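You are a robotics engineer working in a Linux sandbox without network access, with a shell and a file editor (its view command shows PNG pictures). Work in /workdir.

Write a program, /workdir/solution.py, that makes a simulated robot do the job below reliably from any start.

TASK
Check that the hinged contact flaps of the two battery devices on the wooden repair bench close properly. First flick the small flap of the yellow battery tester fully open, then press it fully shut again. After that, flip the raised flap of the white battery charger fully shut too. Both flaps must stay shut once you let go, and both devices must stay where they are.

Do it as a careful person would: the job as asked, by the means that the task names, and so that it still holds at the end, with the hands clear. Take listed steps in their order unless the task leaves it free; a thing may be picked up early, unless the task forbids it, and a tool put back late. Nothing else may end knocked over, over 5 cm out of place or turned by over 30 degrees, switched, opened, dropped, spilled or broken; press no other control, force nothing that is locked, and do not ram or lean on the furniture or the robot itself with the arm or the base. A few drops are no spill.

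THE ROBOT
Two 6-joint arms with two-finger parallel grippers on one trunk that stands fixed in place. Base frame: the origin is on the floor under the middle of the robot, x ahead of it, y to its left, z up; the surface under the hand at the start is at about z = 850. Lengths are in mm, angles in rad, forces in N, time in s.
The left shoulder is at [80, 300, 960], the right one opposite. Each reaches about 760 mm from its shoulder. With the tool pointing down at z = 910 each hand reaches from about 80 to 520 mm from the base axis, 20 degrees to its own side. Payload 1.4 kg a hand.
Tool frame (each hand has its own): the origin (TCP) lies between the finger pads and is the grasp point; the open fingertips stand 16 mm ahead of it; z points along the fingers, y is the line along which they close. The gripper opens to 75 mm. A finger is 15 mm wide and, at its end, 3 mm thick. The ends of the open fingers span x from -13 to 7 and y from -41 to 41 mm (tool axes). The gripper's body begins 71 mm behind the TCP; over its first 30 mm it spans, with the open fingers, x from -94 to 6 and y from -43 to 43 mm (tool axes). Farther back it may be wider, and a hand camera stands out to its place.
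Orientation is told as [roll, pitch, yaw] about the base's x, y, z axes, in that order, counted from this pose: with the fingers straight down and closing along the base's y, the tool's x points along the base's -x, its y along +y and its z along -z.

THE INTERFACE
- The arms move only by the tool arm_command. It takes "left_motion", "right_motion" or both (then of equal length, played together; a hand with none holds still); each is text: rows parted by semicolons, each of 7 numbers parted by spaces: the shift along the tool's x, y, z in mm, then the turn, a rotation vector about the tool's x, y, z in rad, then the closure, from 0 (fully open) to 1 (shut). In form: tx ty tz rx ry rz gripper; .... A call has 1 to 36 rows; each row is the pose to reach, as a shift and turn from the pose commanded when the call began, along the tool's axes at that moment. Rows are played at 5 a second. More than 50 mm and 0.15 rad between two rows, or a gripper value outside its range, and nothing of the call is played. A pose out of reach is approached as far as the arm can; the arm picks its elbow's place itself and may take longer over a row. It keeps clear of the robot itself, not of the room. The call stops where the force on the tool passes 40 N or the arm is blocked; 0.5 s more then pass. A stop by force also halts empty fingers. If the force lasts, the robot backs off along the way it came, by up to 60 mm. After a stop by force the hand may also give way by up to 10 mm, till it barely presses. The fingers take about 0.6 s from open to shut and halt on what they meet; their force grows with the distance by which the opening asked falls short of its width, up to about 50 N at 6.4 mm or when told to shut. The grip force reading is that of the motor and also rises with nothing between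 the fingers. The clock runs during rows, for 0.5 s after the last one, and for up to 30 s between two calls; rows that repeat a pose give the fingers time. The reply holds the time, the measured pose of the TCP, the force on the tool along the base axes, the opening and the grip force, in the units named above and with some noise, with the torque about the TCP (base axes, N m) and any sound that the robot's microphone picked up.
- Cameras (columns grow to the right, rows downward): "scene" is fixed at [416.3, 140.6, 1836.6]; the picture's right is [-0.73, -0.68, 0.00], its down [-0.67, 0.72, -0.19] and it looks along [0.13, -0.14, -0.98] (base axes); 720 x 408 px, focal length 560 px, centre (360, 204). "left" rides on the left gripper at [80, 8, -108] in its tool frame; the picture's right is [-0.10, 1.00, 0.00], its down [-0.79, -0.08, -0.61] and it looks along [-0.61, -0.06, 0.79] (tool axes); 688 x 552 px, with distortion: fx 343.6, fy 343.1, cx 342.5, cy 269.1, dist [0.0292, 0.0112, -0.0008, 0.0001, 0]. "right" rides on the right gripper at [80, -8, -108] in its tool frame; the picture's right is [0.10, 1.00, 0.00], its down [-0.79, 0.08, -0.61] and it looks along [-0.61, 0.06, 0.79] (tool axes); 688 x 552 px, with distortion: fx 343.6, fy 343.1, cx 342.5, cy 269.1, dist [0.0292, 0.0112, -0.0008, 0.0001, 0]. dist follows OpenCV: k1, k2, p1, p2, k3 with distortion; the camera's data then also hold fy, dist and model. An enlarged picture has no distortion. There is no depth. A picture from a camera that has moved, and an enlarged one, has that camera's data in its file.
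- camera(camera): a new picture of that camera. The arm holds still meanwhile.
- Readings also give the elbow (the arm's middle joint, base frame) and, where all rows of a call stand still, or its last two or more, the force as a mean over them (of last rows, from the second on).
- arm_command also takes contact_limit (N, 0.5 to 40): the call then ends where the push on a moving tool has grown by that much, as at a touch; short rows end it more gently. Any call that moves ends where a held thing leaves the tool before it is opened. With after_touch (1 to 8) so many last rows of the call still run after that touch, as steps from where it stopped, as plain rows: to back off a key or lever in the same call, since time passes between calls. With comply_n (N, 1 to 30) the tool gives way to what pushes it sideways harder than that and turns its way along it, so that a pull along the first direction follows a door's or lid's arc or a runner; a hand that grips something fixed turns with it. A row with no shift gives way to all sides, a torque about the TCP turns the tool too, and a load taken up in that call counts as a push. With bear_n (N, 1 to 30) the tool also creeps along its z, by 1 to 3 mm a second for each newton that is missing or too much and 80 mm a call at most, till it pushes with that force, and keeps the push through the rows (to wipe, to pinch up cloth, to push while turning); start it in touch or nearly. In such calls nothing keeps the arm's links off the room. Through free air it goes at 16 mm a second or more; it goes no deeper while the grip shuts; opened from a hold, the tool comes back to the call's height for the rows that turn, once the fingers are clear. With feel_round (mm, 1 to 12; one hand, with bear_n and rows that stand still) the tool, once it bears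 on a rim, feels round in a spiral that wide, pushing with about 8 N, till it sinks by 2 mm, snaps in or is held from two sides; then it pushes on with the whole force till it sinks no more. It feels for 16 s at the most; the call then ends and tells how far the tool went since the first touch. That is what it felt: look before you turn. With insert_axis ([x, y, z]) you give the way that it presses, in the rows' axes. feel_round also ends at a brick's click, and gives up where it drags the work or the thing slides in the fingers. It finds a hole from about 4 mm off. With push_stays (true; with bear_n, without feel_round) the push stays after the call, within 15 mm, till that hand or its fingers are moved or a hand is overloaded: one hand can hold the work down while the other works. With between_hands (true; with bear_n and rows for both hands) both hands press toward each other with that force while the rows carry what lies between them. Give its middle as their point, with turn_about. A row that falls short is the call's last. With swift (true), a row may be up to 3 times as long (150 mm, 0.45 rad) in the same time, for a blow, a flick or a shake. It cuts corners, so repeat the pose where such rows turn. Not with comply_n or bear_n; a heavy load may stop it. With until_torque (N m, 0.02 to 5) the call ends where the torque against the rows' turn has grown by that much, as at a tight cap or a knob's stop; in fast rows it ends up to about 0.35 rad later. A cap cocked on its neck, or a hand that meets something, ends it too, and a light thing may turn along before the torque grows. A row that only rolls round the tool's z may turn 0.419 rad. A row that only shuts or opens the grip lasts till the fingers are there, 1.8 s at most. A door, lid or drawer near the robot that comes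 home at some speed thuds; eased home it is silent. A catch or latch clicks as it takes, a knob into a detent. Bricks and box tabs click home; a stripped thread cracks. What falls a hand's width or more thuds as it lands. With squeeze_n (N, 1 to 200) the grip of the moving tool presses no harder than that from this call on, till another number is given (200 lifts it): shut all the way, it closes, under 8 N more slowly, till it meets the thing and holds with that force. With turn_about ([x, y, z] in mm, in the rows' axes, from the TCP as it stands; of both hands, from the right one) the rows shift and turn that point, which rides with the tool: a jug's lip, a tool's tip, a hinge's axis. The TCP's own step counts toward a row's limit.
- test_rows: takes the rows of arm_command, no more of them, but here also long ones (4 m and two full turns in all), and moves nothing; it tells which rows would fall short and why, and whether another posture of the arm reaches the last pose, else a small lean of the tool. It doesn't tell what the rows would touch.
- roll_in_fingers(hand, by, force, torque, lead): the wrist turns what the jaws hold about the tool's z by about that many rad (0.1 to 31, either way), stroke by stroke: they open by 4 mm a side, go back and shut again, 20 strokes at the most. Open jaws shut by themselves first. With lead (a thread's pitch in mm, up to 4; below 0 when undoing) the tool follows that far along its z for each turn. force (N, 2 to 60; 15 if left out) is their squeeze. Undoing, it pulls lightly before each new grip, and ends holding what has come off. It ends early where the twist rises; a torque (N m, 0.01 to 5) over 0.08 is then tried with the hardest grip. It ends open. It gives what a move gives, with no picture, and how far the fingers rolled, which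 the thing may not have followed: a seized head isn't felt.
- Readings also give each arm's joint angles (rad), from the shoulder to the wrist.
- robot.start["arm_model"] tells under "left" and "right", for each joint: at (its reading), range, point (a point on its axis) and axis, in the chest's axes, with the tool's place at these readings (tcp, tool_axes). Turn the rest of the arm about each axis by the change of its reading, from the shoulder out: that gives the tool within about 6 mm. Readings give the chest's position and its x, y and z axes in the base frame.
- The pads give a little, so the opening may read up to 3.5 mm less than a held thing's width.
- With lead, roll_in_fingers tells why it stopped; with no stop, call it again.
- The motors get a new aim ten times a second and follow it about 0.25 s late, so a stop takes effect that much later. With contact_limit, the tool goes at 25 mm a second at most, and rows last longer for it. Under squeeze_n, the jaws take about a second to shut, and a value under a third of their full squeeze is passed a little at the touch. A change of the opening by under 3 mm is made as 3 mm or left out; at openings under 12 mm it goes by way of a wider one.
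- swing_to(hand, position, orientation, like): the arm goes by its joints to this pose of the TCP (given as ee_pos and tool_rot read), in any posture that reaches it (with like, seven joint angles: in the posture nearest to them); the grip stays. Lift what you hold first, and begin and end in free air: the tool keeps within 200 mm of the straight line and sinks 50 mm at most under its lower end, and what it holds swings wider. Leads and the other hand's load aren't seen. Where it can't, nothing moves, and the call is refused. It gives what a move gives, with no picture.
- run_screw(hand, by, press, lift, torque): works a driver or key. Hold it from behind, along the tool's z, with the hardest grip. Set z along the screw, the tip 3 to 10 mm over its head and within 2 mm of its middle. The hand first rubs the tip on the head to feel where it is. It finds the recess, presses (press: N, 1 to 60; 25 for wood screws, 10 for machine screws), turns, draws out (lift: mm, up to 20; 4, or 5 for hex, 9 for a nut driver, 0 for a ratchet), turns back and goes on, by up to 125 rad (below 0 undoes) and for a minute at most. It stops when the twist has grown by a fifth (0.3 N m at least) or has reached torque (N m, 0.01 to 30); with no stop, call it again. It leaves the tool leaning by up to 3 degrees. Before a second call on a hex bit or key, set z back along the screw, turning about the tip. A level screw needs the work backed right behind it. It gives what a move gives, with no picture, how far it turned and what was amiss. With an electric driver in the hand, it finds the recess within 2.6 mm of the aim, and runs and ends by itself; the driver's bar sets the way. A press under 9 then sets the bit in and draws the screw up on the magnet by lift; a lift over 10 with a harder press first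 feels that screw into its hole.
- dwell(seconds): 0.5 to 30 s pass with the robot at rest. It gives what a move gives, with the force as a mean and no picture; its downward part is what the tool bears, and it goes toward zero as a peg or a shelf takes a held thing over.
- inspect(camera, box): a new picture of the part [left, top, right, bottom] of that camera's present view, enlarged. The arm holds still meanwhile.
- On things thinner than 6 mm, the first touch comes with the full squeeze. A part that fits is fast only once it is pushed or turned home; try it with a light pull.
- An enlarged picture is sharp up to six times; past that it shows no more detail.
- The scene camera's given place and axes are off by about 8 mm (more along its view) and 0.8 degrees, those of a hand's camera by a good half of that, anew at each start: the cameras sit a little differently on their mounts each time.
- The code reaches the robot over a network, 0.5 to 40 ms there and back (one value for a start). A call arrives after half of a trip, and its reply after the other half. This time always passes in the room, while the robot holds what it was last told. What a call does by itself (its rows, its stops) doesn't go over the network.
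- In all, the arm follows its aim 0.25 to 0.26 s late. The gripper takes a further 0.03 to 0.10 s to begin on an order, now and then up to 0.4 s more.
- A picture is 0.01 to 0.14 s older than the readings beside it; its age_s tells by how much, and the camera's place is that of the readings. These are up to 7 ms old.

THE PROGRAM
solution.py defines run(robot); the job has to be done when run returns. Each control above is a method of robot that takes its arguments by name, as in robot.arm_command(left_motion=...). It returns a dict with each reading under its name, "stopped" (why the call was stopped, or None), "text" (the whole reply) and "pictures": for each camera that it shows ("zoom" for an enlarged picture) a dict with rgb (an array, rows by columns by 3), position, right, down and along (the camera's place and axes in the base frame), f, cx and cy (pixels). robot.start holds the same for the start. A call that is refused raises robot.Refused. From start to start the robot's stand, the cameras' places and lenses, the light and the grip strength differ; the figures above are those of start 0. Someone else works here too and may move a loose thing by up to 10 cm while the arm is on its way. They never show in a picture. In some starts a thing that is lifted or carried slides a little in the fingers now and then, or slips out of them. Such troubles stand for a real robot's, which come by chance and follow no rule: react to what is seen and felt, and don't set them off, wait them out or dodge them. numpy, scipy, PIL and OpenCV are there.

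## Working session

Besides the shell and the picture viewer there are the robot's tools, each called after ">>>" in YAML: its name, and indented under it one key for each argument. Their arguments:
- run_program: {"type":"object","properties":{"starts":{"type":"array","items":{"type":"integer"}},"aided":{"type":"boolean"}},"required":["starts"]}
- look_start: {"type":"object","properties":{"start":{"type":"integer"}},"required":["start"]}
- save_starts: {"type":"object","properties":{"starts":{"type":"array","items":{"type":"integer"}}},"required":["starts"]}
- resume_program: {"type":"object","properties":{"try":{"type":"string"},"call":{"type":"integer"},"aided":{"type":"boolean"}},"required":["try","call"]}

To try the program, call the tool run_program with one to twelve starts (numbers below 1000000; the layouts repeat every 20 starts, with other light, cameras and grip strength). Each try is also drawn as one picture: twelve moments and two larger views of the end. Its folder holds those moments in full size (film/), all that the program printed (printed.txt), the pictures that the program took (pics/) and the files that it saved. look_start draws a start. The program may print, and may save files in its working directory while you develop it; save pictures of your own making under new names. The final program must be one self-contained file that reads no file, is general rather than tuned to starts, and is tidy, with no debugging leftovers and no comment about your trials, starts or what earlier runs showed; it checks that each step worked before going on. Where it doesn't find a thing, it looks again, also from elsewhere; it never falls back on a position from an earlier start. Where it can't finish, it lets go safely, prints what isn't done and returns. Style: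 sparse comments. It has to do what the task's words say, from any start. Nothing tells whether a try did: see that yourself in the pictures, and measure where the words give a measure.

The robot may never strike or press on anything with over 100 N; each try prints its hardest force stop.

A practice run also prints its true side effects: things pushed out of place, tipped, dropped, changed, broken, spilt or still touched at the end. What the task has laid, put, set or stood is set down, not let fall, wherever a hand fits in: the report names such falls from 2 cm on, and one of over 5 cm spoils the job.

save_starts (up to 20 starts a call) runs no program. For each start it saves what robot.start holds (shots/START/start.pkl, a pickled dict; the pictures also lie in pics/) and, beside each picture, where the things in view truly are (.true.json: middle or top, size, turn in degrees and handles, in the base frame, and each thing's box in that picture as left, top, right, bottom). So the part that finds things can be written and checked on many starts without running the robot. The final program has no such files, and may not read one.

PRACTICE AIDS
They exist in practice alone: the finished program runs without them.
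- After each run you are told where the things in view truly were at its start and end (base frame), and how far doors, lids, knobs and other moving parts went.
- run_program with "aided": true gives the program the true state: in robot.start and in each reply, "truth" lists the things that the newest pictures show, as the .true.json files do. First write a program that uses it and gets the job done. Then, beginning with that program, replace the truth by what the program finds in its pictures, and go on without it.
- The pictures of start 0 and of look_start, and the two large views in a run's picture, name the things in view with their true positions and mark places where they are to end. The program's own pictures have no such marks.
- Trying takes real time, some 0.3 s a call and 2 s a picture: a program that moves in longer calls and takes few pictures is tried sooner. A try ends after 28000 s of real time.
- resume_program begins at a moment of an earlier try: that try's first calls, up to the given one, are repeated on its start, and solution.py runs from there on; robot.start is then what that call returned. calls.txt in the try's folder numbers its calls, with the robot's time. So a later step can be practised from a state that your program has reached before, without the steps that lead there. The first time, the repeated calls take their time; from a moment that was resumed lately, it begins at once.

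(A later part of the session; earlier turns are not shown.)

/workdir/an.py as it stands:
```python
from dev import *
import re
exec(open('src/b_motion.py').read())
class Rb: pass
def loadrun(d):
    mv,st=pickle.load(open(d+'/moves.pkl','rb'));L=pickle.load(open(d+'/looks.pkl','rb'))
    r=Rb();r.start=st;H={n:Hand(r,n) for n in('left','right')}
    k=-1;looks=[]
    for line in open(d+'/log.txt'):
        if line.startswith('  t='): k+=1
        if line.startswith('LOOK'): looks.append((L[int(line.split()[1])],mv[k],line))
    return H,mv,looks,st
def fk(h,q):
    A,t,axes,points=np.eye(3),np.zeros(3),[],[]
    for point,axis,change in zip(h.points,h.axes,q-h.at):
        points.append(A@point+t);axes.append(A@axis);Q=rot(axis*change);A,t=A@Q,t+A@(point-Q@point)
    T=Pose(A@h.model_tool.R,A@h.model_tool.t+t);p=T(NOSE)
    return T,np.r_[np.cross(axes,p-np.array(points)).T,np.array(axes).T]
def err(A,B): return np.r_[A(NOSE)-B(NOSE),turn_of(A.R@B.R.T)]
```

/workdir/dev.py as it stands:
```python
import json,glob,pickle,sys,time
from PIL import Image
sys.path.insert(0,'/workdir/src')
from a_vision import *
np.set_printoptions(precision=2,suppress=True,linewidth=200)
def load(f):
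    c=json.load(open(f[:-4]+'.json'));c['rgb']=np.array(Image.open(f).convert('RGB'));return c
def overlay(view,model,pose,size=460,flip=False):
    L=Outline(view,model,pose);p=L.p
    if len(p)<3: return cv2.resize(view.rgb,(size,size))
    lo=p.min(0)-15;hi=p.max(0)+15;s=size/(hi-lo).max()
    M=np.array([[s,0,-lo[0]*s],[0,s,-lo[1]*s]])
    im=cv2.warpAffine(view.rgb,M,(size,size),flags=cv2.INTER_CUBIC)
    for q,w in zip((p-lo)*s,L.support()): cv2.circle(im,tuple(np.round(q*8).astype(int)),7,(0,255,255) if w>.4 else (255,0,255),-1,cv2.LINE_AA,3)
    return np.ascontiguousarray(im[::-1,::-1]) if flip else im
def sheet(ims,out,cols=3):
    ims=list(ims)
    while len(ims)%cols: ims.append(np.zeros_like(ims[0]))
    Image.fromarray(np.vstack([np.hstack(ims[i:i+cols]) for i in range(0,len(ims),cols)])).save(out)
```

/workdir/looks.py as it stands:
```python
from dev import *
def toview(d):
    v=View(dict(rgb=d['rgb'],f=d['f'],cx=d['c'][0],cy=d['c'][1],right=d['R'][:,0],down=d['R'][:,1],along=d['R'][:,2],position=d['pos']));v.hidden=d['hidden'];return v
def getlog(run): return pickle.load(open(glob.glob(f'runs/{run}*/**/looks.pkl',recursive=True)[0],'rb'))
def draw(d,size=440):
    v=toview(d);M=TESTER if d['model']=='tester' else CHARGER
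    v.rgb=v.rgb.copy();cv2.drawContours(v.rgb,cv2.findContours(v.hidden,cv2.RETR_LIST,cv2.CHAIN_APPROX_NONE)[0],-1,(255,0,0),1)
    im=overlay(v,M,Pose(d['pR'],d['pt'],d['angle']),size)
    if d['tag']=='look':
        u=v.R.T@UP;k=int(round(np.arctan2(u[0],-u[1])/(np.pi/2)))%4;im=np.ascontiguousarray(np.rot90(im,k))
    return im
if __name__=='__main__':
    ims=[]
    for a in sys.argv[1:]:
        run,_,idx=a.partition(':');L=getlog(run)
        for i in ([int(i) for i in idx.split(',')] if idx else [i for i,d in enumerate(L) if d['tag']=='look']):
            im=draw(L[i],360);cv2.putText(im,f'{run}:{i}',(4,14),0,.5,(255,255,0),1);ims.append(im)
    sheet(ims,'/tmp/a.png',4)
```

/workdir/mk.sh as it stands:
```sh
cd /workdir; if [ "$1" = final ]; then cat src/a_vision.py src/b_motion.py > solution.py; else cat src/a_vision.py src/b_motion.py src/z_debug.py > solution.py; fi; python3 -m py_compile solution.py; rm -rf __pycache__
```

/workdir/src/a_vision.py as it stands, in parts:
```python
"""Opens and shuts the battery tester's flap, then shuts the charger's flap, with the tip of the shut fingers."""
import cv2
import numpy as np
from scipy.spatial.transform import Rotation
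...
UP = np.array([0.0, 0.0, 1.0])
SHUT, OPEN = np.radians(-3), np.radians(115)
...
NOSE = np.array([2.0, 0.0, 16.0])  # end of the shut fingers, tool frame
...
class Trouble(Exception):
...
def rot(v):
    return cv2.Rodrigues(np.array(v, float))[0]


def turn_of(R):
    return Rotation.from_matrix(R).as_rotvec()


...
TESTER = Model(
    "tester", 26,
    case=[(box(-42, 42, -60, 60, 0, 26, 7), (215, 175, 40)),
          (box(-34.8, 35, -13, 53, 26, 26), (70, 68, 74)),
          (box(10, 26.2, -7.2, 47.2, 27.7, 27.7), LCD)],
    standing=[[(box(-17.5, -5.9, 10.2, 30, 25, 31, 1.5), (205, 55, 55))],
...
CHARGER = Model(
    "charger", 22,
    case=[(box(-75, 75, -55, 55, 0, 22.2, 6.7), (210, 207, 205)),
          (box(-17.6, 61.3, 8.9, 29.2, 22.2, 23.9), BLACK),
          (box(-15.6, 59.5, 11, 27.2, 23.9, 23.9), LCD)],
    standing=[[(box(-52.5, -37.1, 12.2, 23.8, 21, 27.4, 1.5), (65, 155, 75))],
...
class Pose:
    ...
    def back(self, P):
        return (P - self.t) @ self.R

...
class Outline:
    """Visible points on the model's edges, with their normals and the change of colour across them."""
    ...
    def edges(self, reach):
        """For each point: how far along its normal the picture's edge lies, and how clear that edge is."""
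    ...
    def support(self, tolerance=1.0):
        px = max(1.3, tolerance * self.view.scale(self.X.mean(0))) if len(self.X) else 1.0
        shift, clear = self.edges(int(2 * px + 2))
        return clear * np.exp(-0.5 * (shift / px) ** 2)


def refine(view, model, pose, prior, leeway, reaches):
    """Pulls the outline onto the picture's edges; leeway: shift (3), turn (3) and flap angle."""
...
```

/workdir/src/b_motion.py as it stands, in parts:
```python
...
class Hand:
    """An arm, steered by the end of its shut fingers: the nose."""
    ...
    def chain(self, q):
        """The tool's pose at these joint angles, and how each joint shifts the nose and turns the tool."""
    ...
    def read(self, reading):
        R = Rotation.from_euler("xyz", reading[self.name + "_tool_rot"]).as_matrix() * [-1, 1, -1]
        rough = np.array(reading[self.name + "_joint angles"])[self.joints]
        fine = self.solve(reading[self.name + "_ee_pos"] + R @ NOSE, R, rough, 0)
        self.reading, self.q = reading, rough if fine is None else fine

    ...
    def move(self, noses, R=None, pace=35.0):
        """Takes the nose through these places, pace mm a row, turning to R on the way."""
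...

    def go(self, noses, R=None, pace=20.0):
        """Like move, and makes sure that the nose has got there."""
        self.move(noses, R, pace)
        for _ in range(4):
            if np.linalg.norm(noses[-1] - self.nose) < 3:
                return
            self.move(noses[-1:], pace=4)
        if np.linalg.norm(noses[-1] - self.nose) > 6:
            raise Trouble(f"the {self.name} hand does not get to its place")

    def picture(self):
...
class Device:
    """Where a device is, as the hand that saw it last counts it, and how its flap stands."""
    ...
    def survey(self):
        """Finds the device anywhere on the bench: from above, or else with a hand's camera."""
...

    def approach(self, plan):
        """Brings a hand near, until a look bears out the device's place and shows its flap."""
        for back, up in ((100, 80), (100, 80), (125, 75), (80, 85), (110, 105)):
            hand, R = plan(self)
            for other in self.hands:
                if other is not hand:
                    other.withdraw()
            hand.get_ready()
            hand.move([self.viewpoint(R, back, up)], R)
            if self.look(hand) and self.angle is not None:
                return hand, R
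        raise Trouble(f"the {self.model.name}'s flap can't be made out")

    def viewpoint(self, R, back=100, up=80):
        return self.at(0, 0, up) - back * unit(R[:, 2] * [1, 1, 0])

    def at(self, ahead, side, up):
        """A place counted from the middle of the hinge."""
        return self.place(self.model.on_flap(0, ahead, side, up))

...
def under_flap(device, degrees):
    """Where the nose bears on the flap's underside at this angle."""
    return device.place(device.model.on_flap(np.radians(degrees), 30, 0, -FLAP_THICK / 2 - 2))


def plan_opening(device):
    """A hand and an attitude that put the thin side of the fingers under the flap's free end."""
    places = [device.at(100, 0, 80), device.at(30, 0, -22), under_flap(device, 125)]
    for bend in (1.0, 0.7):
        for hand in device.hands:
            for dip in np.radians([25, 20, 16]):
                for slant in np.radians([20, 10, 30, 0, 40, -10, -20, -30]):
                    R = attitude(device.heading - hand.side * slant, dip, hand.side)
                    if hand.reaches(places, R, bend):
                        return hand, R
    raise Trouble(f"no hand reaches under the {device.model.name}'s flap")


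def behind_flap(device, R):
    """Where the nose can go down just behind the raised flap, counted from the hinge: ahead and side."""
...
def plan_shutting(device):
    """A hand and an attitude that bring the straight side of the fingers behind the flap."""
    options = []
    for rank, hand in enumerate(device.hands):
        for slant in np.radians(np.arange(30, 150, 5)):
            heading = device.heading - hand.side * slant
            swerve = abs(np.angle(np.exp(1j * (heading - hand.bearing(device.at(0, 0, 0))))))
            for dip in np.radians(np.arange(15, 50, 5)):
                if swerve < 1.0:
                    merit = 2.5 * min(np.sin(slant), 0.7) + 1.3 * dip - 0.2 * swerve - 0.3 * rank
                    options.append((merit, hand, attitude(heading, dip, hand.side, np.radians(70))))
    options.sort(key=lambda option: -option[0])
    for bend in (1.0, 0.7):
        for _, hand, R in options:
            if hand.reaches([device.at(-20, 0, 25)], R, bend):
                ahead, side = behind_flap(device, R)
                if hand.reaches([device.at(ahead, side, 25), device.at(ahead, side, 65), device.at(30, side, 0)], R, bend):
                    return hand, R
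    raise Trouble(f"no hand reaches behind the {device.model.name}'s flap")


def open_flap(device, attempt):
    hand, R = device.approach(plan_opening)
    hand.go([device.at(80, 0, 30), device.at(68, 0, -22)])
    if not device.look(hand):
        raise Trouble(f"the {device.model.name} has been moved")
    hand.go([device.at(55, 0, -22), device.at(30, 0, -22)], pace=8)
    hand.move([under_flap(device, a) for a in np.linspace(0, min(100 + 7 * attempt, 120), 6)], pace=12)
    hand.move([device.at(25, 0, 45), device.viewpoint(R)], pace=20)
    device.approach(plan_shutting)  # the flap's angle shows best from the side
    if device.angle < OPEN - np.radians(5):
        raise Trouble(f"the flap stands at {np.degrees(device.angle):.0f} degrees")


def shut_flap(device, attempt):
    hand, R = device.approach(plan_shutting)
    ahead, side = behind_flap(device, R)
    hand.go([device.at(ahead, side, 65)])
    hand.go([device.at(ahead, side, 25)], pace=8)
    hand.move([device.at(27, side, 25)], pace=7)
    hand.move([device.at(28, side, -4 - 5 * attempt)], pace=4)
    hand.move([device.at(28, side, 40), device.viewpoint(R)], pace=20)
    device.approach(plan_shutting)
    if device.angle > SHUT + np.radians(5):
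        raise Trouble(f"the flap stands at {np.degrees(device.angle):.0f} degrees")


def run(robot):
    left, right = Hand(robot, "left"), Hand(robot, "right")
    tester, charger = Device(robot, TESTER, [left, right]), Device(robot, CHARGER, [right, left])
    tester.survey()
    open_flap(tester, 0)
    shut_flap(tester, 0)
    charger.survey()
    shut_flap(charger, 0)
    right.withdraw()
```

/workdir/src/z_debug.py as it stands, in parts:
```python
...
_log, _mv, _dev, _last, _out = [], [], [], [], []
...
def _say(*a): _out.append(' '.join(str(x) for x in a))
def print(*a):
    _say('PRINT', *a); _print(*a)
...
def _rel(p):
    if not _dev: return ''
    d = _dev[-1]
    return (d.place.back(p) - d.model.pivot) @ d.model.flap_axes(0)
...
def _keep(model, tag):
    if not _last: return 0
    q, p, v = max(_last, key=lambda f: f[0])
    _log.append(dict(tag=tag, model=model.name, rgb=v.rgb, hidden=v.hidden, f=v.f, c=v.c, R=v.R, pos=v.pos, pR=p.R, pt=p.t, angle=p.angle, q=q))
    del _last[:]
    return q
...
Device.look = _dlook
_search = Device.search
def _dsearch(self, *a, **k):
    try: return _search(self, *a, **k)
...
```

```bash
cd /workdir && cat > t7.py <<'E'
from an import *
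from scipy.optimize import least_squares
np.set_printoptions(precision=1)
st=pickle.load(open(f'shots/2/start.pkl','rb'));r=Rb();r.start=st;h=Hand(r,'left')
D=pickle.load(open('/tmp/D.pkl','rb'))
tr=[(610,100,0),(610,100,0),(612,99,.7),(612,99,.7),(611,98,0),(610,100,0),(610,100,0),(610,100,0),(617,96,3),(617,96,3),(617,96,3)]+[(610,100,0)]*5+[(616,97,2),(617,96,2)]
def res(x,show=False,shift=True):
    o=[]
    for (f,q,rel,R,tool),t in zip(D,tr):
        T,_=h.chain(q+x[:6]);Rd=rot(UP*np.radians(t[2]))
        n=np.r_[t[:2],850]+Rd@rel
        e=np.r_[T(NOSE)+(x[9:12] if shift else 0)-n,np.degrees(turn_of(T.R@rot(x[6:9])@(Rd@R).T))]
        if show: print(f[5:8],f[-12:-9],e)
        o.append(e*[1,1,1,2,2,2])
    return np.r_[np.concatenate(o),x[6:9]/0.01,x[9:12]/100]
for shift in (False,True):
    s=least_squares(res,np.zeros(12),kwargs=dict(shift=shift));print(np.degrees(s.x[:9]),s.x[9:]);res(s.x,True,shift)
    q0=h.q;print('home error',err(h.chain(q0+s.x[:6])[0],h.chain(q0)[0])*[1,1,1,57,57,57])
E
python3 t7.py
```

```text
[ -1.6  -5.2   8.3 -11.3  -6.3   3.6  -1.1  -4.2   0.2] [0. 0. 0.]
009 006 [  2.3  -1.7 -11.3   0.4   0.7  -0.3]
009 009 [ 2.2  1.3  3.  -0.2  0.6 -0.3]
009 020 [ 4.8  0.6 -7.8  0.   0.5  0.3]
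009 023 [-0.7 -0.9 -2.8 -0.7 -1.2  0.3]
009 033 [-1.3 -0.2 -2.8 -0.7 -1.1 -0.2]
010 006 [  2.   -1.6 -10.9   0.3   0.7  -0.3]
010 009 [ 3.9 -1.8 -7.3  0.1  0.5 -0.3]
010 011 [ 2.6  2.1  2.4 -0.3  0.5 -0.5]
010 018 [ 0.9 -0.1 -4.3 -0.4 -1.  -0.2]
010 021 [ 0.8 -2.1 -4.7 -0.4 -0.8 -0.3]
010 023 [ 0.9 -2.  -4.6 -0.4 -0.8 -0.4]
011 016 [ 0.3 -0.2  6.1 -0.2  0.3 -0.5]
011 018 [ 0.7  0.7  5.4 -0.1  0.4 -0.3]
011 020 [ 0.7  0.7  5.1 -0.1  0.4 -0.3]
011 022 [ 0.2  0.5  4.9 -0.2  0.4 -0.4]
011 024 [-1.  -0.1  6.3 -0.2  0.  -0.6]
011 027 [-1.  -0.7  7.4 -0.1  0.1 -0.3]
011 029 [-1.3  0.1  7.7 -0.1  0.  -0.2]
home error [ 11.5 -13.3  -6.1  -6.4  -8.    4.7]
[ -2.5   0.3   2.  -10.6  -3.3   4.2  -0.9  -0.6   1. ] [-33.7 -11.5   9. ]
009 006 [ 3.7 -3.1 -2.4  0.3  0.2  0. ]
009 009 [ 0.4  0.2  0.3 -0.4  0.1 -0. ]
009 020 [ 5.3 -0.2 -2.8 -0.1  0.2  0.5]
009 023 [ 0.6  0.6 -0.8  0.3 -0.3  0.7]
009 033 [-0.   1.4 -1.   0.2 -0.3  0.1]
010 006 [ 3.4 -3.  -2.5  0.2  0.2 -0. ]
010 009 [ 4.5 -2.6 -2.4 -0.1  0.2 -0. ]
010 011 [ 1.1  0.8  0.1 -0.5  0.  -0.2]
010 018 [ 2.3  0.8 -1.3  0.3 -0.2  0.2]
010 021 [ 1.9 -1.5 -1.5  0.3 -0.1  0. ]
010 023 [ 2.  -1.5 -1.4  0.3  0.   0. ]
011 016 [-2.8  0.4  1.9 -0.4 -0.1 -0.2]
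011 018 [-2.3  1.2  1.6 -0.2 -0.  -0.1]
011 020 [-2.1  1.2  1.6 -0.3 -0.  -0.1]
011 022 [-2.7  1.1  1.6 -0.4 -0.  -0.1]
011 024 [-4.6  1.2  2.5 -0.3 -0.4 -0.4]
011 027 [-5.2  1.1  3.1 -0.3 -0.3 -0.1]
011 029 [-5.6  1.9  3.3 -0.3 -0.3  0. ]
home error [ 36.5   2.6 -13.4  -3.4  -8.3   6.4]
```

```bash
cd /workdir && cat runs/010_start2/pics/006_left.json | head -c 900; echo; cat > t8.py <<'E'
from an import *
from looks import toview
np.set_printoptions(precision=2)
for run in ('009_start1','009_start2','009_start3','009_start4','009_start5'):
  L=pickle.load(open(f'runs/{run}/looks.pkl','rb'))
  for i in (1,3,7):
    d=L[i];M=TESTER if d['model']=='tester' else CHARGER;o=[]
    for k in (0.88,0.92,0.96,1,1.04,1.08,1.12):
        v=toview(d);v.f=d['f']*k;p0=Pose(d['pR'],d['pt'],d['angle'])
        X=(p0.t-v.pos)@v.R;X[2]*=k;p=Pose(p0.R,v.pos+v.R@X,p0.angle)
        p=refine(v,M,p,p,[300,300,300,1,1,1,1],(6,4,3,2,2,1.5,1.5,1.5))
        sh,cl=Outline(v,M,p).edges(3);o.append(np.sqrt((cl*np.minimum(sh**2,2.25)).sum()/cl.sum()))
    print(run,i,np.array(o))
E
python3 t8.py
```

```text
{"position": [424.0, 67.9, 1054.3], "right": [-0.365, 0.2408, -0.8994], "down": [-0.2044, 0.9217, 0.3297], "along": [0.9083, 0.3041, -0.2872], "f": 343.6, "cx": 342.5, "cy": 269.1, "fy": 343.1, "dist": [0.0292, 0.0112, -0.0008, 0.0001, 0], "model": "radial", "age_s": 0.041}
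009_start1 1 [0.8  0.75 0.61 0.41 0.6  0.67 0.71]
009_start1 3 [0.84 0.8  0.67 0.45 0.63 0.69 0.76]
009_start1 7 [0.61 0.54 0.46 0.42 0.47 0.57 0.66]
009_start2 1 [0.69 0.69 0.6  0.33 0.56 0.66 0.73]
009_start2 3 [0.83 0.71 0.6  0.37 0.57 0.66 0.73]
009_start2 7 [0.6  0.53 0.42 0.38 0.41 0.48 0.55]
009_start3 1 [0.68 0.69 0.55 0.37 0.52 0.67 0.71]
009_start3 3 [0.85 0.75 0.61 0.39 0.58 0.67 0.74]
009_start3 7 [0.65 0.53 0.42 0.41 0.46 0.55 0.64]
009_start4 1 [0.69 0.66 0.58 0.34 0.57 0.67 0.71]
009_start4 3 [0.81 0.72 0.62 0.36 0.57 0.66 0.72]
009_start4 7 [0.6  0.51 0.43 0.42 0.46 0.54 0.62]
009_start5 1 [0.82 0.72 0.57 0.39 0.54 0.67 0.74]
009_start5 3 [0.88 0.79 0.69 0.47 0.6  0.71 0.75]
009_start5 7 [0.65 0.56 0.45 0.41 0.45 0.52 0.6 ]
```

```bash
cd /workdir && cat > t7.py <<'E'
from an import *
from scipy.optimize import least_squares
np.set_printoptions(precision=1)
st=pickle.load(open(f'shots/2/start.pkl','rb'));r=Rb();r.start=st;h=Hand(r,'left')
D=pickle.load(open('/tmp/D.pkl','rb'))
tr=[(610,100,0),(610,100,0),(612,99,.7),(612,99,.7),(611,98,0),(610,100,0),(610,100,0),(610,100,0),(617,96,3),(617,96,3),(617,96,3)]+[(610,100,0)]*5+[(616,97,2),(617,96,2)]
q0=h.q.copy()
def model(x,q,kind):
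    b=x[:6].copy();g=x[12:18]
    if 'gain' in kind: b+=g*(q-q0)
    if 'flex' in kind:
        J=h.chain(q)[1];b+=g*J[2]/500
    T=h.chain(q+b)[0]
    if 'tool' in kind: T=Pose(T.R@rot(x[18:21]),T.t)
    if 'shift' in kind: T=Pose(T.R,T.t+x[9:12]*100)
    return T
def res(x,kind,show=False):
    o=[]
    for (f,q,rel,R,tool),t in zip(D,tr):
        T=model(x,q,kind);Rd=rot(UP*np.radians(t[2]))
        n=np.r_[t[:2],850]+Rd@rel
        e=np.r_[T(NOSE)-n,np.degrees(turn_of(T.R@rot(x[6:9])@(Rd@R).T))]
        if show: print('   ',f[5:8],f[-12:-9],e)
        o.append(e*[1,1,1,2,2,2])
    return np.r_[np.concatenate(o),x[6:9]/0.005,x/0.3]
for kind in ('','shift','gain','flex','tool','tool shift','gain shift','flex shift','tool gain','tool flex'):
    s=least_squares(res,np.zeros(21),args=(kind,));print(repr(kind),'cost %.0f'%s.cost,'off',np.degrees(s.x[:6]),'cam',np.degrees(s.x[6:9]),'shift',s.x[9:12]*100,'g',s.x[12:18]*100,'tool',np.degrees(s.x[18:]),'home',err(model(s.x,q0,kind),h.chain(q0)[0])*[1,1,1,57,57,57])
E
python3 t7.py
```

```text
'' cost 508 off [ -0.8  -5.8   8.7 -10.9  -3.6   3.8] cam [-0.6 -2.2  0.1] shift [0. 0. 0.] g [0. 0. 0. 0. 0. 0.] tool [0. 0. 0.] home [ 8.  -9.7 -5.  -3.9 -7.8  4.3]
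'shift' cost 168 off [ -2.7   0.2   2.  -10.2  -3.    3.4] cam [-0.4 -0.2  0.3] shift [-33.7 -13.7  10.8] g [0. 0. 0. 0. 0. 0.] tool [0. 0. 0.] home [ 0.7 -8.8 -2.1 -3.1 -7.9  5.7]
'gain' cost 49 off [ -0.7  -6.9   9.2 -10.   -0.7   3.4] cam [-0.3 -0.5  0.1] shift [-0.  0.  0.] g [5.  7.6 1.4 0.9 3.2 0.9] tool [0. 0. 0.] home [ 2.9 -0.5 -0.8 -0.9 -7.6  4.1]
'flex' cost 63 off [ -0.1 -16.2  15.8  -9.   -2.1   3.8] cam [ 0.1 -0.7 -0.1] shift [ 0. -0.  0.] g [  0.  -14.7  14.    2.6 -27.3   1.6] tool [0. 0. 0.] home [-16.6  -9.4   7.1  -2.4  -7.    3.7]
'tool' cost 414 off [ -2.2  -4.5   8.1 -12.3  -9.1   4.1] cam [ 0.   0.1 -0. ] shift [-0. -0. -0.] g [-0.  0.  0. -0. -0. -0.] tool [-2.  -6.7  0.7] home [ 18.2 -17.9  -7.9  -7.  -15.    5.4]
'tool shift' cost 148 off [ -1.8   0.6   1.4 -10.7  -3.4  13.4] cam [0. 0. 0.] shift [-35.3  -3.    0.8] g [-0.  0.  0.  0. -0. -0.] tool [-1.2 -1.5 10. ] home [  6.  -12.  -11.4  -2.2 -10.    5.1]
'gain shift' cost 28 off [-2.6 -5.4  8.4 -9.4 -1.6  3. ] cam [-0.1  0.1  0. ] shift [ -8.6 -14.    6.9] g [5.7 7.2 2.5 2.4 3.1 0.5] tool [0. 0. 0.] home [-6.  -5.6  1.  -1.6 -6.4  5.5]
'flex shift' cost 43 off [ -1.3 -15.8  14.   -8.3  -2.5   3.2] cam [-0.  -0.1 -0. ] shift [-8.2 -9.1 -7.7] g [  0.  -14.3  14.3  -0.9 -27.1   7.3] tool [0. 0. 0.] home [-16.6 -12.5   5.8  -2.7  -8.1   4.2]
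'tool gain' cost 43 off [ -1.1  -6.6   9.4 -10.9  -2.    5.9] cam [-0.  -0.1  0. ] shift [ 0. -0.  0.] g [4.9 7.3 1.3 0.5 2.1 0.5] tool [-0.6 -1.4  2.3] home [ 6.1 -4.4 -3.4 -1.6 -9.4  4.5]
'tool flex' cost 55 off [ -0.5 -15.5  14.7  -6.8  -3.7   1.9] cam [ 0.  -0.1 -0. ] shift [-0. -0. -0.] g [ -0.  -14.   13.    9.8 -23.1   3.4] tool [ 0.  -2.1 -1.7] home [-22.9 -10.4   9.1  -3.9  -6.9   3.9]
```

```bash
cd /workdir && python3 - <<'E'
s=open('src/b_motion.py').read()
s=s.replace('''    def go(self, noses, R=None, pace=20.0):
        """Like move, and makes sure that the nose has got there."""
        self.move(noses, R, pace)
        for _ in range(4):
            if np.linalg.norm(noses[-1] - self.nose) < 3:
                return
            self.move(noses[-1:], pace=4)
        if np.linalg.norm(noses[-1] - self.nose) > 6:
            raise Trouble(f"the {self.name} hand does not get to its place")
''','''    def go(self, noses, pace, within):
        """Like move, and makes sure that the nose has got there."""
        self.move(noses, pace=pace)
        for _ in range(5):
            if np.linalg.norm(noses[-1] - self.nose) < within:
                return
            self.move(noses[-1:], pace=4)
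        if np.linalg.norm(noses[-1] - self.nose) > within + 3:
            raise Trouble(f"the {self.name} hand does not get to its place")
''')
s=s.replace('''    def approach(self, plan):''','''    def track(self, hand, angle=None):
        """Corrects the device's place from close by, where little of it shows; angle: the flap's, if it is known."""
        view, best, quality = hand.view(), None, 0.0
        for shift in sorted(itertools.product((0, -11, 11), repeat=3), key=np.linalg.norm):
            start = Pose(self.place.R, self.place.t + shift, angle)
            pose = refine(view, self.model, start, start, [15, 15, 15] + [0.004] * 4, (6, 5, 4, 3, 2, 1.5, 1.5))
            seen = Outline(view, self.model, pose).support()
            if len(seen) > 50 and seen.mean() > quality:
                best, quality = pose, seen.mean()
            if quality > 0.8:
                break
        if quality < 0.55:
            raise Trouble(f"the {self.model.name} is no longer where it was")
        self.place = Pose(self.place.R, best(self.model.pivot) - self.place.R @ self.model.pivot)

    def approach(self, plan):''')
s=s.replace("    for bend in (1.0, 0.7):\n","    for bend in (1.0, 0.75, 0.5):\n")
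s=s.replace("np.arange(30, 150, 5)","np.arange(25, 155, 5)")
s=s[:s.index("def open_flap(device, attempt):")]+'''def open_flap(device, attempt):
    hand, R = device.approach(plan_opening)
    hand.go([device.at(80, 0, 30), device.at(68, 0, -22)], 20, 5)
    device.track(hand, device.angle)
    hand.go([device.at(55, 0, -22), device.at(30, 0, -22)], 8, 3.5)
    device.track(hand)
    hand.move([under_flap(device, a) for a in (0, 20, 40, 60, 75)], pace=12)
    device.track(hand)
    hand.go([under_flap(device, a) for a in (88, min(100 + 6 * attempt, 118))], 8, 4)
    hand.move([device.at(25, 0, 45), device.viewpoint(R)], pace=20)
    device.approach(plan_shutting)  # the flap's angle shows best from the side
    if device.angle < OPEN - np.radians(5):
        raise Trouble(f"the flap stands at {np.degrees(device.angle):.0f} degrees")


def shut_flap(device, attempt):
    hand, R = device.approach(plan_shutting)
    ahead, side = behind_flap(device, R)
    hand.go([device.at(ahead, side, 65)], 20, 5)
    device.track(hand, device.angle)
    hand.go([device.at(ahead, side, 55), device.at(ahead, side, 24)], 8, 7)
    hand.move([device.at(27, side, 25)], pace=7)
    device.track(hand)
    hand.move([device.at(28, side, -4 - 5 * attempt)], pace=4)
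    hand.move([device.at(28, side, 40), device.viewpoint(R)], pace=20)
    device.approach(lambda _: (hand, R))
    if device.angle > SHUT + np.radians(5):
        raise Trouble(f"the flap stands at {np.degrees(device.angle):.0f} degrees")


def withdraw(robot, hands):
    for hand in hands:
        try:
            hand.withdraw()
        except (Trouble, robot.Refused) as trouble:
            print(f"the {hand.name} hand could not be drawn back: {trouble}")


def carry_out(robot, what, step, device):
    for attempt in range(4):
        try:
            if attempt or device.place is None:
                device.survey()
            step(device, attempt)
            print(f"done: {what}")
            return True
        except (Trouble, robot.Refused) as trouble:
            print(f"trouble with '{what}': {trouble}")
    return False


def run(robot):
    left, right = Hand(robot, "left"), Hand(robot, "right")
    tester, charger = Device(robot, TESTER, [left, right]), Device(robot, CHARGER, [right, left])
    steps = [("open the tester's flap", open_flap, tester),
             ("press the tester's flap shut", shut_flap, tester),
             ("shut the charger's flap", shut_flap, charger)]
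    while steps and carry_out(robot, *steps[0]):
        steps.pop(0)
    withdraw(robot, [left, right])
    for what, _, _ in steps:
        print(f"not done: {what}")
'''
open('src/b_motion.py','w').write(s)
s=open('src/a_vision.py').read()
s=s.replace("import cv2\n","import itertools\n\nimport cv2\n",1)
open('src/a_vision.py','w').write(s)
s=open('src/z_debug.py').read()
s=s.replace("_search = Device.search\n",'''_refine = refine
_track = Device.track
def _dtrack(self, hand, angle=None):
    global refine
    old = self.place.back(hand.nose); n = []
    def r(view, model, *a):
        p = _refine(view, model, *a); seen = Outline(view, model, p).support(); n.append(len(seen))
        _last.append((seen.mean() if len(seen) > 50 else 0, p, view)); return p
    refine = r
    try: return _track(self, hand, angle)
    finally:
        refine = _refine
        q = _keep(self.model, 'look')
        _say('TRACK %d' % (len(_log) - 1), self.model.name, 'q=%.2f' % q, 'tries', len(n), 'pts', n[0], 'change', old - self.place.back(hand.nose), 'rel', _rel(hand.nose))
Device.track = _dtrack
_search = Device.search
''')
open('src/z_debug.py','w').write(s)
E
sh mk.sh
```

```text
(no output)
```

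>>> run_program:
  starts: [2,6,7]
  aided: true

```text
start 2: the program ran to its end; ended at 82 s after 44 calls; force stops 0; side effects: none; picture: runs/012_start2/film.png
truly, at the start (base frame, mm): battery tester contact flap middle [632.0, 64.0, 930.0], turned to -3.0 degrees (shut 0.0, open 115.0); charger contact flap middle [609.0, -171.0, 946.0], turned to 115.0 degrees (shut 0.0, open 115.0); battery charger plug middle [532.0, -280.0, 871.0], turned 89.0 degrees; battery charger cord middle [619.0, -248.0, 862.0]; hand tools drawer middle [537.0, -168.0, 731.0], slid to 0.0 (shut 0.0, open 300.0); battery tester test button middle [598.0, 120.0, 878.0], slid to -0.0 (shut 0.0, open 3.0); charger charge button middle [565.0, -92.0, 875.0], slid to -0.0 (shut 0.0, open 3.0); components drawer middle [537.0, 475.0, 731.0], slid to 0.0 (shut 0.0, open 300.0); battery charger middle [610.0, -110.0, 888.0], turned 180.0 degrees; battery tester middle [611.0, 100.0, 889.0], turned -90.0 degrees; red test lead middle [699.0, 345.0, 853.0]; amplifier valve middle [695.0, 205.0, 893.0], turned -90.0 degrees; pickup bobbin middle [696.0, -145.0, 858.0], turned -94.0 degrees; pickup winder reset button middle [718.0, -420.0, 904.0], slid to -0.0 (shut 0.0, open 3.0); pickup bobbin middle [745.0, -145.0, 858.0], turned -89.0 degrees; winder faceplate middle [775.0, -305.0, 941.0], turned to 0.0 degrees (shut 0.0, open 360.0)
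truly, at the end (base frame, mm): battery tester contact flap middle [632.0, 63.0, 930.0], turned to -3.0 degrees (shut 0.0, open 115.0); charger contact flap middle [609.0, -142.0, 927.0], turned to -3.0 degrees (shut 0.0, open 115.0); battery charger plug middle [532.0, -280.0, 871.0], turned 89.0 degrees; battery charger cord middle [619.0, -248.0, 862.0]; charger charge button middle [565.0, -92.0, 875.0], slid to -0.0 (shut 0.0, open 3.0); battery charger middle [610.0, -110.0, 888.0], turned 180.0 degrees; battery tester test button middle [599.0, 119.0, 878.0], slid to -0.0 (shut 0.0, open 3.0); hand tools drawer middle [537.0, -168.0, 731.0], slid to 0.0 (shut 0.0, open 300.0); battery tester middle [611.0, 99.0, 889.0], turned -90.0 degrees; pickup winder reset button middle [718.0, -420.0, 904.0], slid to -0.0 (shut 0.0, open 3.0); amplifier valve middle [695.0, 205.0, 893.0], turned -90.0 degrees; pickup bobbin middle [696.0, -145.0, 858.0], turned -94.0 degrees; red test lead middle [699.0, 345.0, 853.0]; winder faceplate middle [775.0, -305.0, 941.0], turned to 0.0 degrees (shut 0.0, open 360.0); winder crank middle [775.0, -449.0, 969.0], turned to 0.0 degrees (shut 0.0, open 360.0); pickup bobbin middle [745.0, -145.0, 858.0], turned -89.0 degrees
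truly, parts that move: battery tester contact flap turns from 0 (shut) to 115 (open) degrees: -3 at the start, -3 to 115 on the way, -3 at the end; charger contact flap turns from 0 (shut) to 115 (open) degrees: 115 at the start, -3 to 115 on the way, -3 at the end; hand tools drawer slides from 0 (shut) to 300 (open) mm: 0 at the start, 0 to 0 on the way, 0 at the end; battery tester test button slides from 0 (shut) to 3 (open) mm: -0 at the start, -0 to -0 on the way, -0 at the end; charger charge button slides from 0 (shut) to 3 (open) mm: -0 at the start, -0 to -0 on the way, -0 at the end; components drawer slides from 0 (shut) to 300 (open) mm: 0 at the start, 0 to 0 on the way, 0 at the end; pickup winder reset button slides from 0 (shut) to 3 (open) mm: -0 at the start, -0 to -0 on the way, -0 at the end; winder faceplate turns from 0 (shut) to 360 (open) degrees: 0 at the start, 0 to 0 on the way, 0 at the end
done: open the tester's flap
done: press the tester's flap shut
done: shut the charger's flap

start 6: the program ran to its end; ended at 77 s after 46 calls; force stops 0; side effects: none; picture: runs/012_start6/film.png
truly, at the start (base frame, mm): battery tester contact flap middle [632.0, 164.0, 930.0], turned to -3.0 degrees (shut 0.0, open 115.0); charger contact flap middle [609.0, -71.0, 946.0], turned to 115.0 degrees (shut 0.0, open 115.0); battery charger plug middle [532.0, -180.0, 871.0], turned 89.0 degrees; battery tester test button middle [598.0, 220.0, 878.0], slid to -0.0 (shut 0.0, open 3.0); battery tester middle [611.0, 200.0, 889.0], turned -90.0 degrees; battery charger cord middle [619.0, -148.0, 862.0]; amplifier valve middle [695.0, 305.0, 893.0], turned -90.0 degrees; hand tools drawer middle [537.0, -68.0, 731.0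], slid to 0.0 (shut 0.0, open 300.0); pickup winder reset button middle [718.0, -320.0, 904.0], slid to -0.0 (shut 0.0, open 3.0); charger charge button middle [565.0, 8.0, 875.0], slid to -0.0 (shut 0.0, open 3.0); components drawer middle [537.0, 575.0, 731.0], slid to 0.0 (shut 0.0, open 300.0); battery charger middle [610.0, -10.0, 888.0], turned 180.0 degrees; winder crank middle [775.0, -349.0, 969.0], turned to 0.0 degrees (shut 0.0, open 360.0); winder faceplate middle [775.0, -205.0, 941.0], turned to 0.0 degrees (shut 0.0, open 360.0); pickup bobbin middle [696.0, -45.0, 858.0], turned -94.0 degrees; pickup bobbin middle [745.0, -45.0, 858.0], turned -89.0 degrees
truly, at the end (base frame, mm): battery tester contact flap middle [632.0, 163.0, 930.0], turned to -3.0 degrees (shut 0.0, open 115.0); charger contact flap middle [609.0, -42.0, 927.0], turned to -3.0 degrees (shut 0.0, open 115.0); battery charger plug middle [532.0, -180.0, 871.0], turned 89.0 degrees; battery tester test button middle [599.0, 219.0, 878.0], slid to -0.0 (shut 0.0, open 3.0); battery tester middle [611.0, 199.0, 889.0], turned -90.0 degrees; battery charger cord middle [619.0, -148.0, 862.0]; amplifier valve middle [695.0, 305.0, 893.0], turned -90.0 degrees; pickup winder reset button middle [718.0, -320.0, 904.0], slid to -0.0 (shut 0.0, open 3.0); charger charge button middle [565.0, 8.0, 875.0], slid to -0.0 (shut 0.0, open 3.0); red test lead middle [699.0, 445.0, 853.0]; winder crank middle [775.0, -349.0, 969.0], turned to 0.0 degrees (shut 0.0, open 360.0); battery charger middle [610.0, -10.0, 888.0], turned 180.0 degrees; hand tools drawer middle [537.0, -68.0, 731.0], slid to 0.0 (shut 0.0, open 300.0); winder faceplate middle [775.0, -205.0, 941.0], turned to 0.0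 degrees (shut 0.0, open 360.0); amplifier valve middle [780.0, 305.0, 893.0], turned -90.0 degrees; pickup bobbin middle [696.0, -45.0, 858.0], turned -94.0 degrees
truly, parts that move: battery tester contact flap turns from 0 (shut) to 115 (open) degrees: -3 at the start, -3 to 115 on the way, -3 at the end; charger contact flap turns from 0 (shut) to 115 (open) degrees: 115 at the start, -3 to 115 on the way, -3 at the end; battery tester test button slides from 0 (shut) to 3 (open) mm: -0 at the start, -0 to -0 on the way, -0 at the end; hand tools drawer slides from 0 (shut) to 300 (open) mm: 0 at the start, 0 to 0 on the way, 0 at the end; pickup winder reset button slides from 0 (shut) to 3 (open) mm: -0 at the start, -0 to -0 on the way, -0 at the end; charger charge button slides from 0 (shut) to 3 (open) mm: -0 at the start, -0 to -0 on the way, -0 at the end; components drawer slides from 0 (shut) to 300 (open) mm: 0 at the start, 0 to 0 on the way, 0 at the end; winder crank turns from 0 (shut) to 360 (open) degrees: 0 at the start, 0 to 0 on the way, 0 at the end
done: open the tester's flap
done: press the tester's flap shut
done: shut the charger's flap

start 7: the program ran to its end; ended at 76 s after 46 calls; force stops 0; side effects: none; picture: runs/012_start7/film.png
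truly, at the start (base frame, mm): battery tester contact flap middle [632.0, 114.0, 930.0], turned to -3.0 degrees (shut 0.0, open 115.0); charger contact flap middle [609.0, -121.0, 946.0], turned to 115.0 degrees (shut 0.0, open 115.0); battery charger plug middle [532.0, -230.0, 871.0], turned 89.0 degrees; battery tester test button middle [598.0, 170.0, 878.0], slid to -0.0 (shut 0.0, open 3.0); battery charger cord middle [619.0, -198.0, 862.0]; battery tester middle [611.0, 150.0, 889.0], turned -90.0 degrees; hand tools drawer middle [537.0, -118.0, 731.0], slid to 0.0 (shut 0.0, open 300.0); amplifier valve middle [695.0, 255.0, 893.0], turned -90.0 degrees; charger charge button middle [565.0, -42.0, 875.0], slid to -0.0 (shut 0.0, open 3.0); components drawer middle [537.0, 525.0, 731.0], slid to 0.0 (shut 0.0, open 300.0); red test lead middle [699.0, 395.0, 853.0]; battery charger middle [610.0, -60.0, 888.0], turned 180.0 degrees; pickup bobbin middle [696.0, -95.0, 858.0], turned -94.0 degrees; winder faceplate middle [775.0, -255.0, 941.0], turned to 0.0 degrees (shut 0.0, open 360.0); amplifier valve middle [780.0, 255.0, 893.0], turned -90.0 degrees; winder crank middle [775.0, -399.0, 969.0], turned to 0.0 degrees (shut 0.0, open 360.0)
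truly, at the end (base frame, mm): battery tester contact flap middle [632.0, 114.0, 930.0], turned to -3.0 degrees (shut 0.0, open 115.0); charger contact flap middle [609.0, -92.0, 927.0], turned to -3.0 degrees (shut 0.0, open 115.0); battery charger plug middle [532.0, -230.0, 871.0], turned 89.0 degrees; battery tester test button middle [598.0, 170.0, 878.0], slid to -0.0 (shut 0.0, open 3.0); battery charger cord middle [619.0, -198.0, 862.0]; battery tester middle [611.0, 150.0, 889.0], turned -90.0 degrees; amplifier valve middle [695.0, 255.0, 893.0], turned -90.0 degrees; charger charge button middle [565.0, -42.0, 875.0], slid to -0.0 (shut 0.0, open 3.0); pickup winder reset button middle [718.0, -370.0, 904.0], slid to -0.0 (shut 0.0, open 3.0); battery charger middle [610.0, -60.0, 888.0], turned 180.0 degrees; red test lead middle [699.0, 395.0, 853.0]; hand tools drawer middle [537.0, -118.0, 731.0], slid to 0.0 (shut 0.0, open 300.0); winder faceplate middle [775.0, -255.0, 941.0], turned to 0.0 degrees (shut 0.0, open 360.0); winder crank middle [775.0, -399.0, 969.0], turned to 0.0 degrees (shut 0.0, open 360.0); pickup bobbin middle [696.0, -95.0, 858.0], turned -94.0 degrees; amplifier valve middle [780.0, 255.0, 893.0], turned -90.0 degrees
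truly, parts that move: battery tester contact flap turns from 0 (shut) to 115 (open) degrees: -3 at the start, -3 to 115 on the way, -3 at the end; charger contact flap turns from 0 (shut) to 115 (open) degrees: 115 at the start, -3 to 115 on the way, -3 at the end; battery tester test button slides from 0 (shut) to 3 (open) mm: -0 at the start, -0 to -0 on the way, -0 at the end; hand tools drawer slides from 0 (shut) to 300 (open) mm: 0 at the start, 0 to 0 on the way, 0 at the end; charger charge button slides from 0 (shut) to 3 (open) mm: -0 at the start, -0 to -0 on the way, -0 at the end; components drawer slides from 0 (shut) to 300 (open) mm: 0 at the start, 0 to 0 on the way, 0 at the end; winder faceplate turns from 0 (shut) to 360 (open) degrees: 0 at the start, 0 to 0 on the way, 0 at the end; winder crank turns from 0 (shut) to 360 (open) degrees: 0 at the start, 0 to 0 on the way, 0 at the end
done: open the tester's flap
done: press the tester's flap shut
done: shut the charger's flap
```

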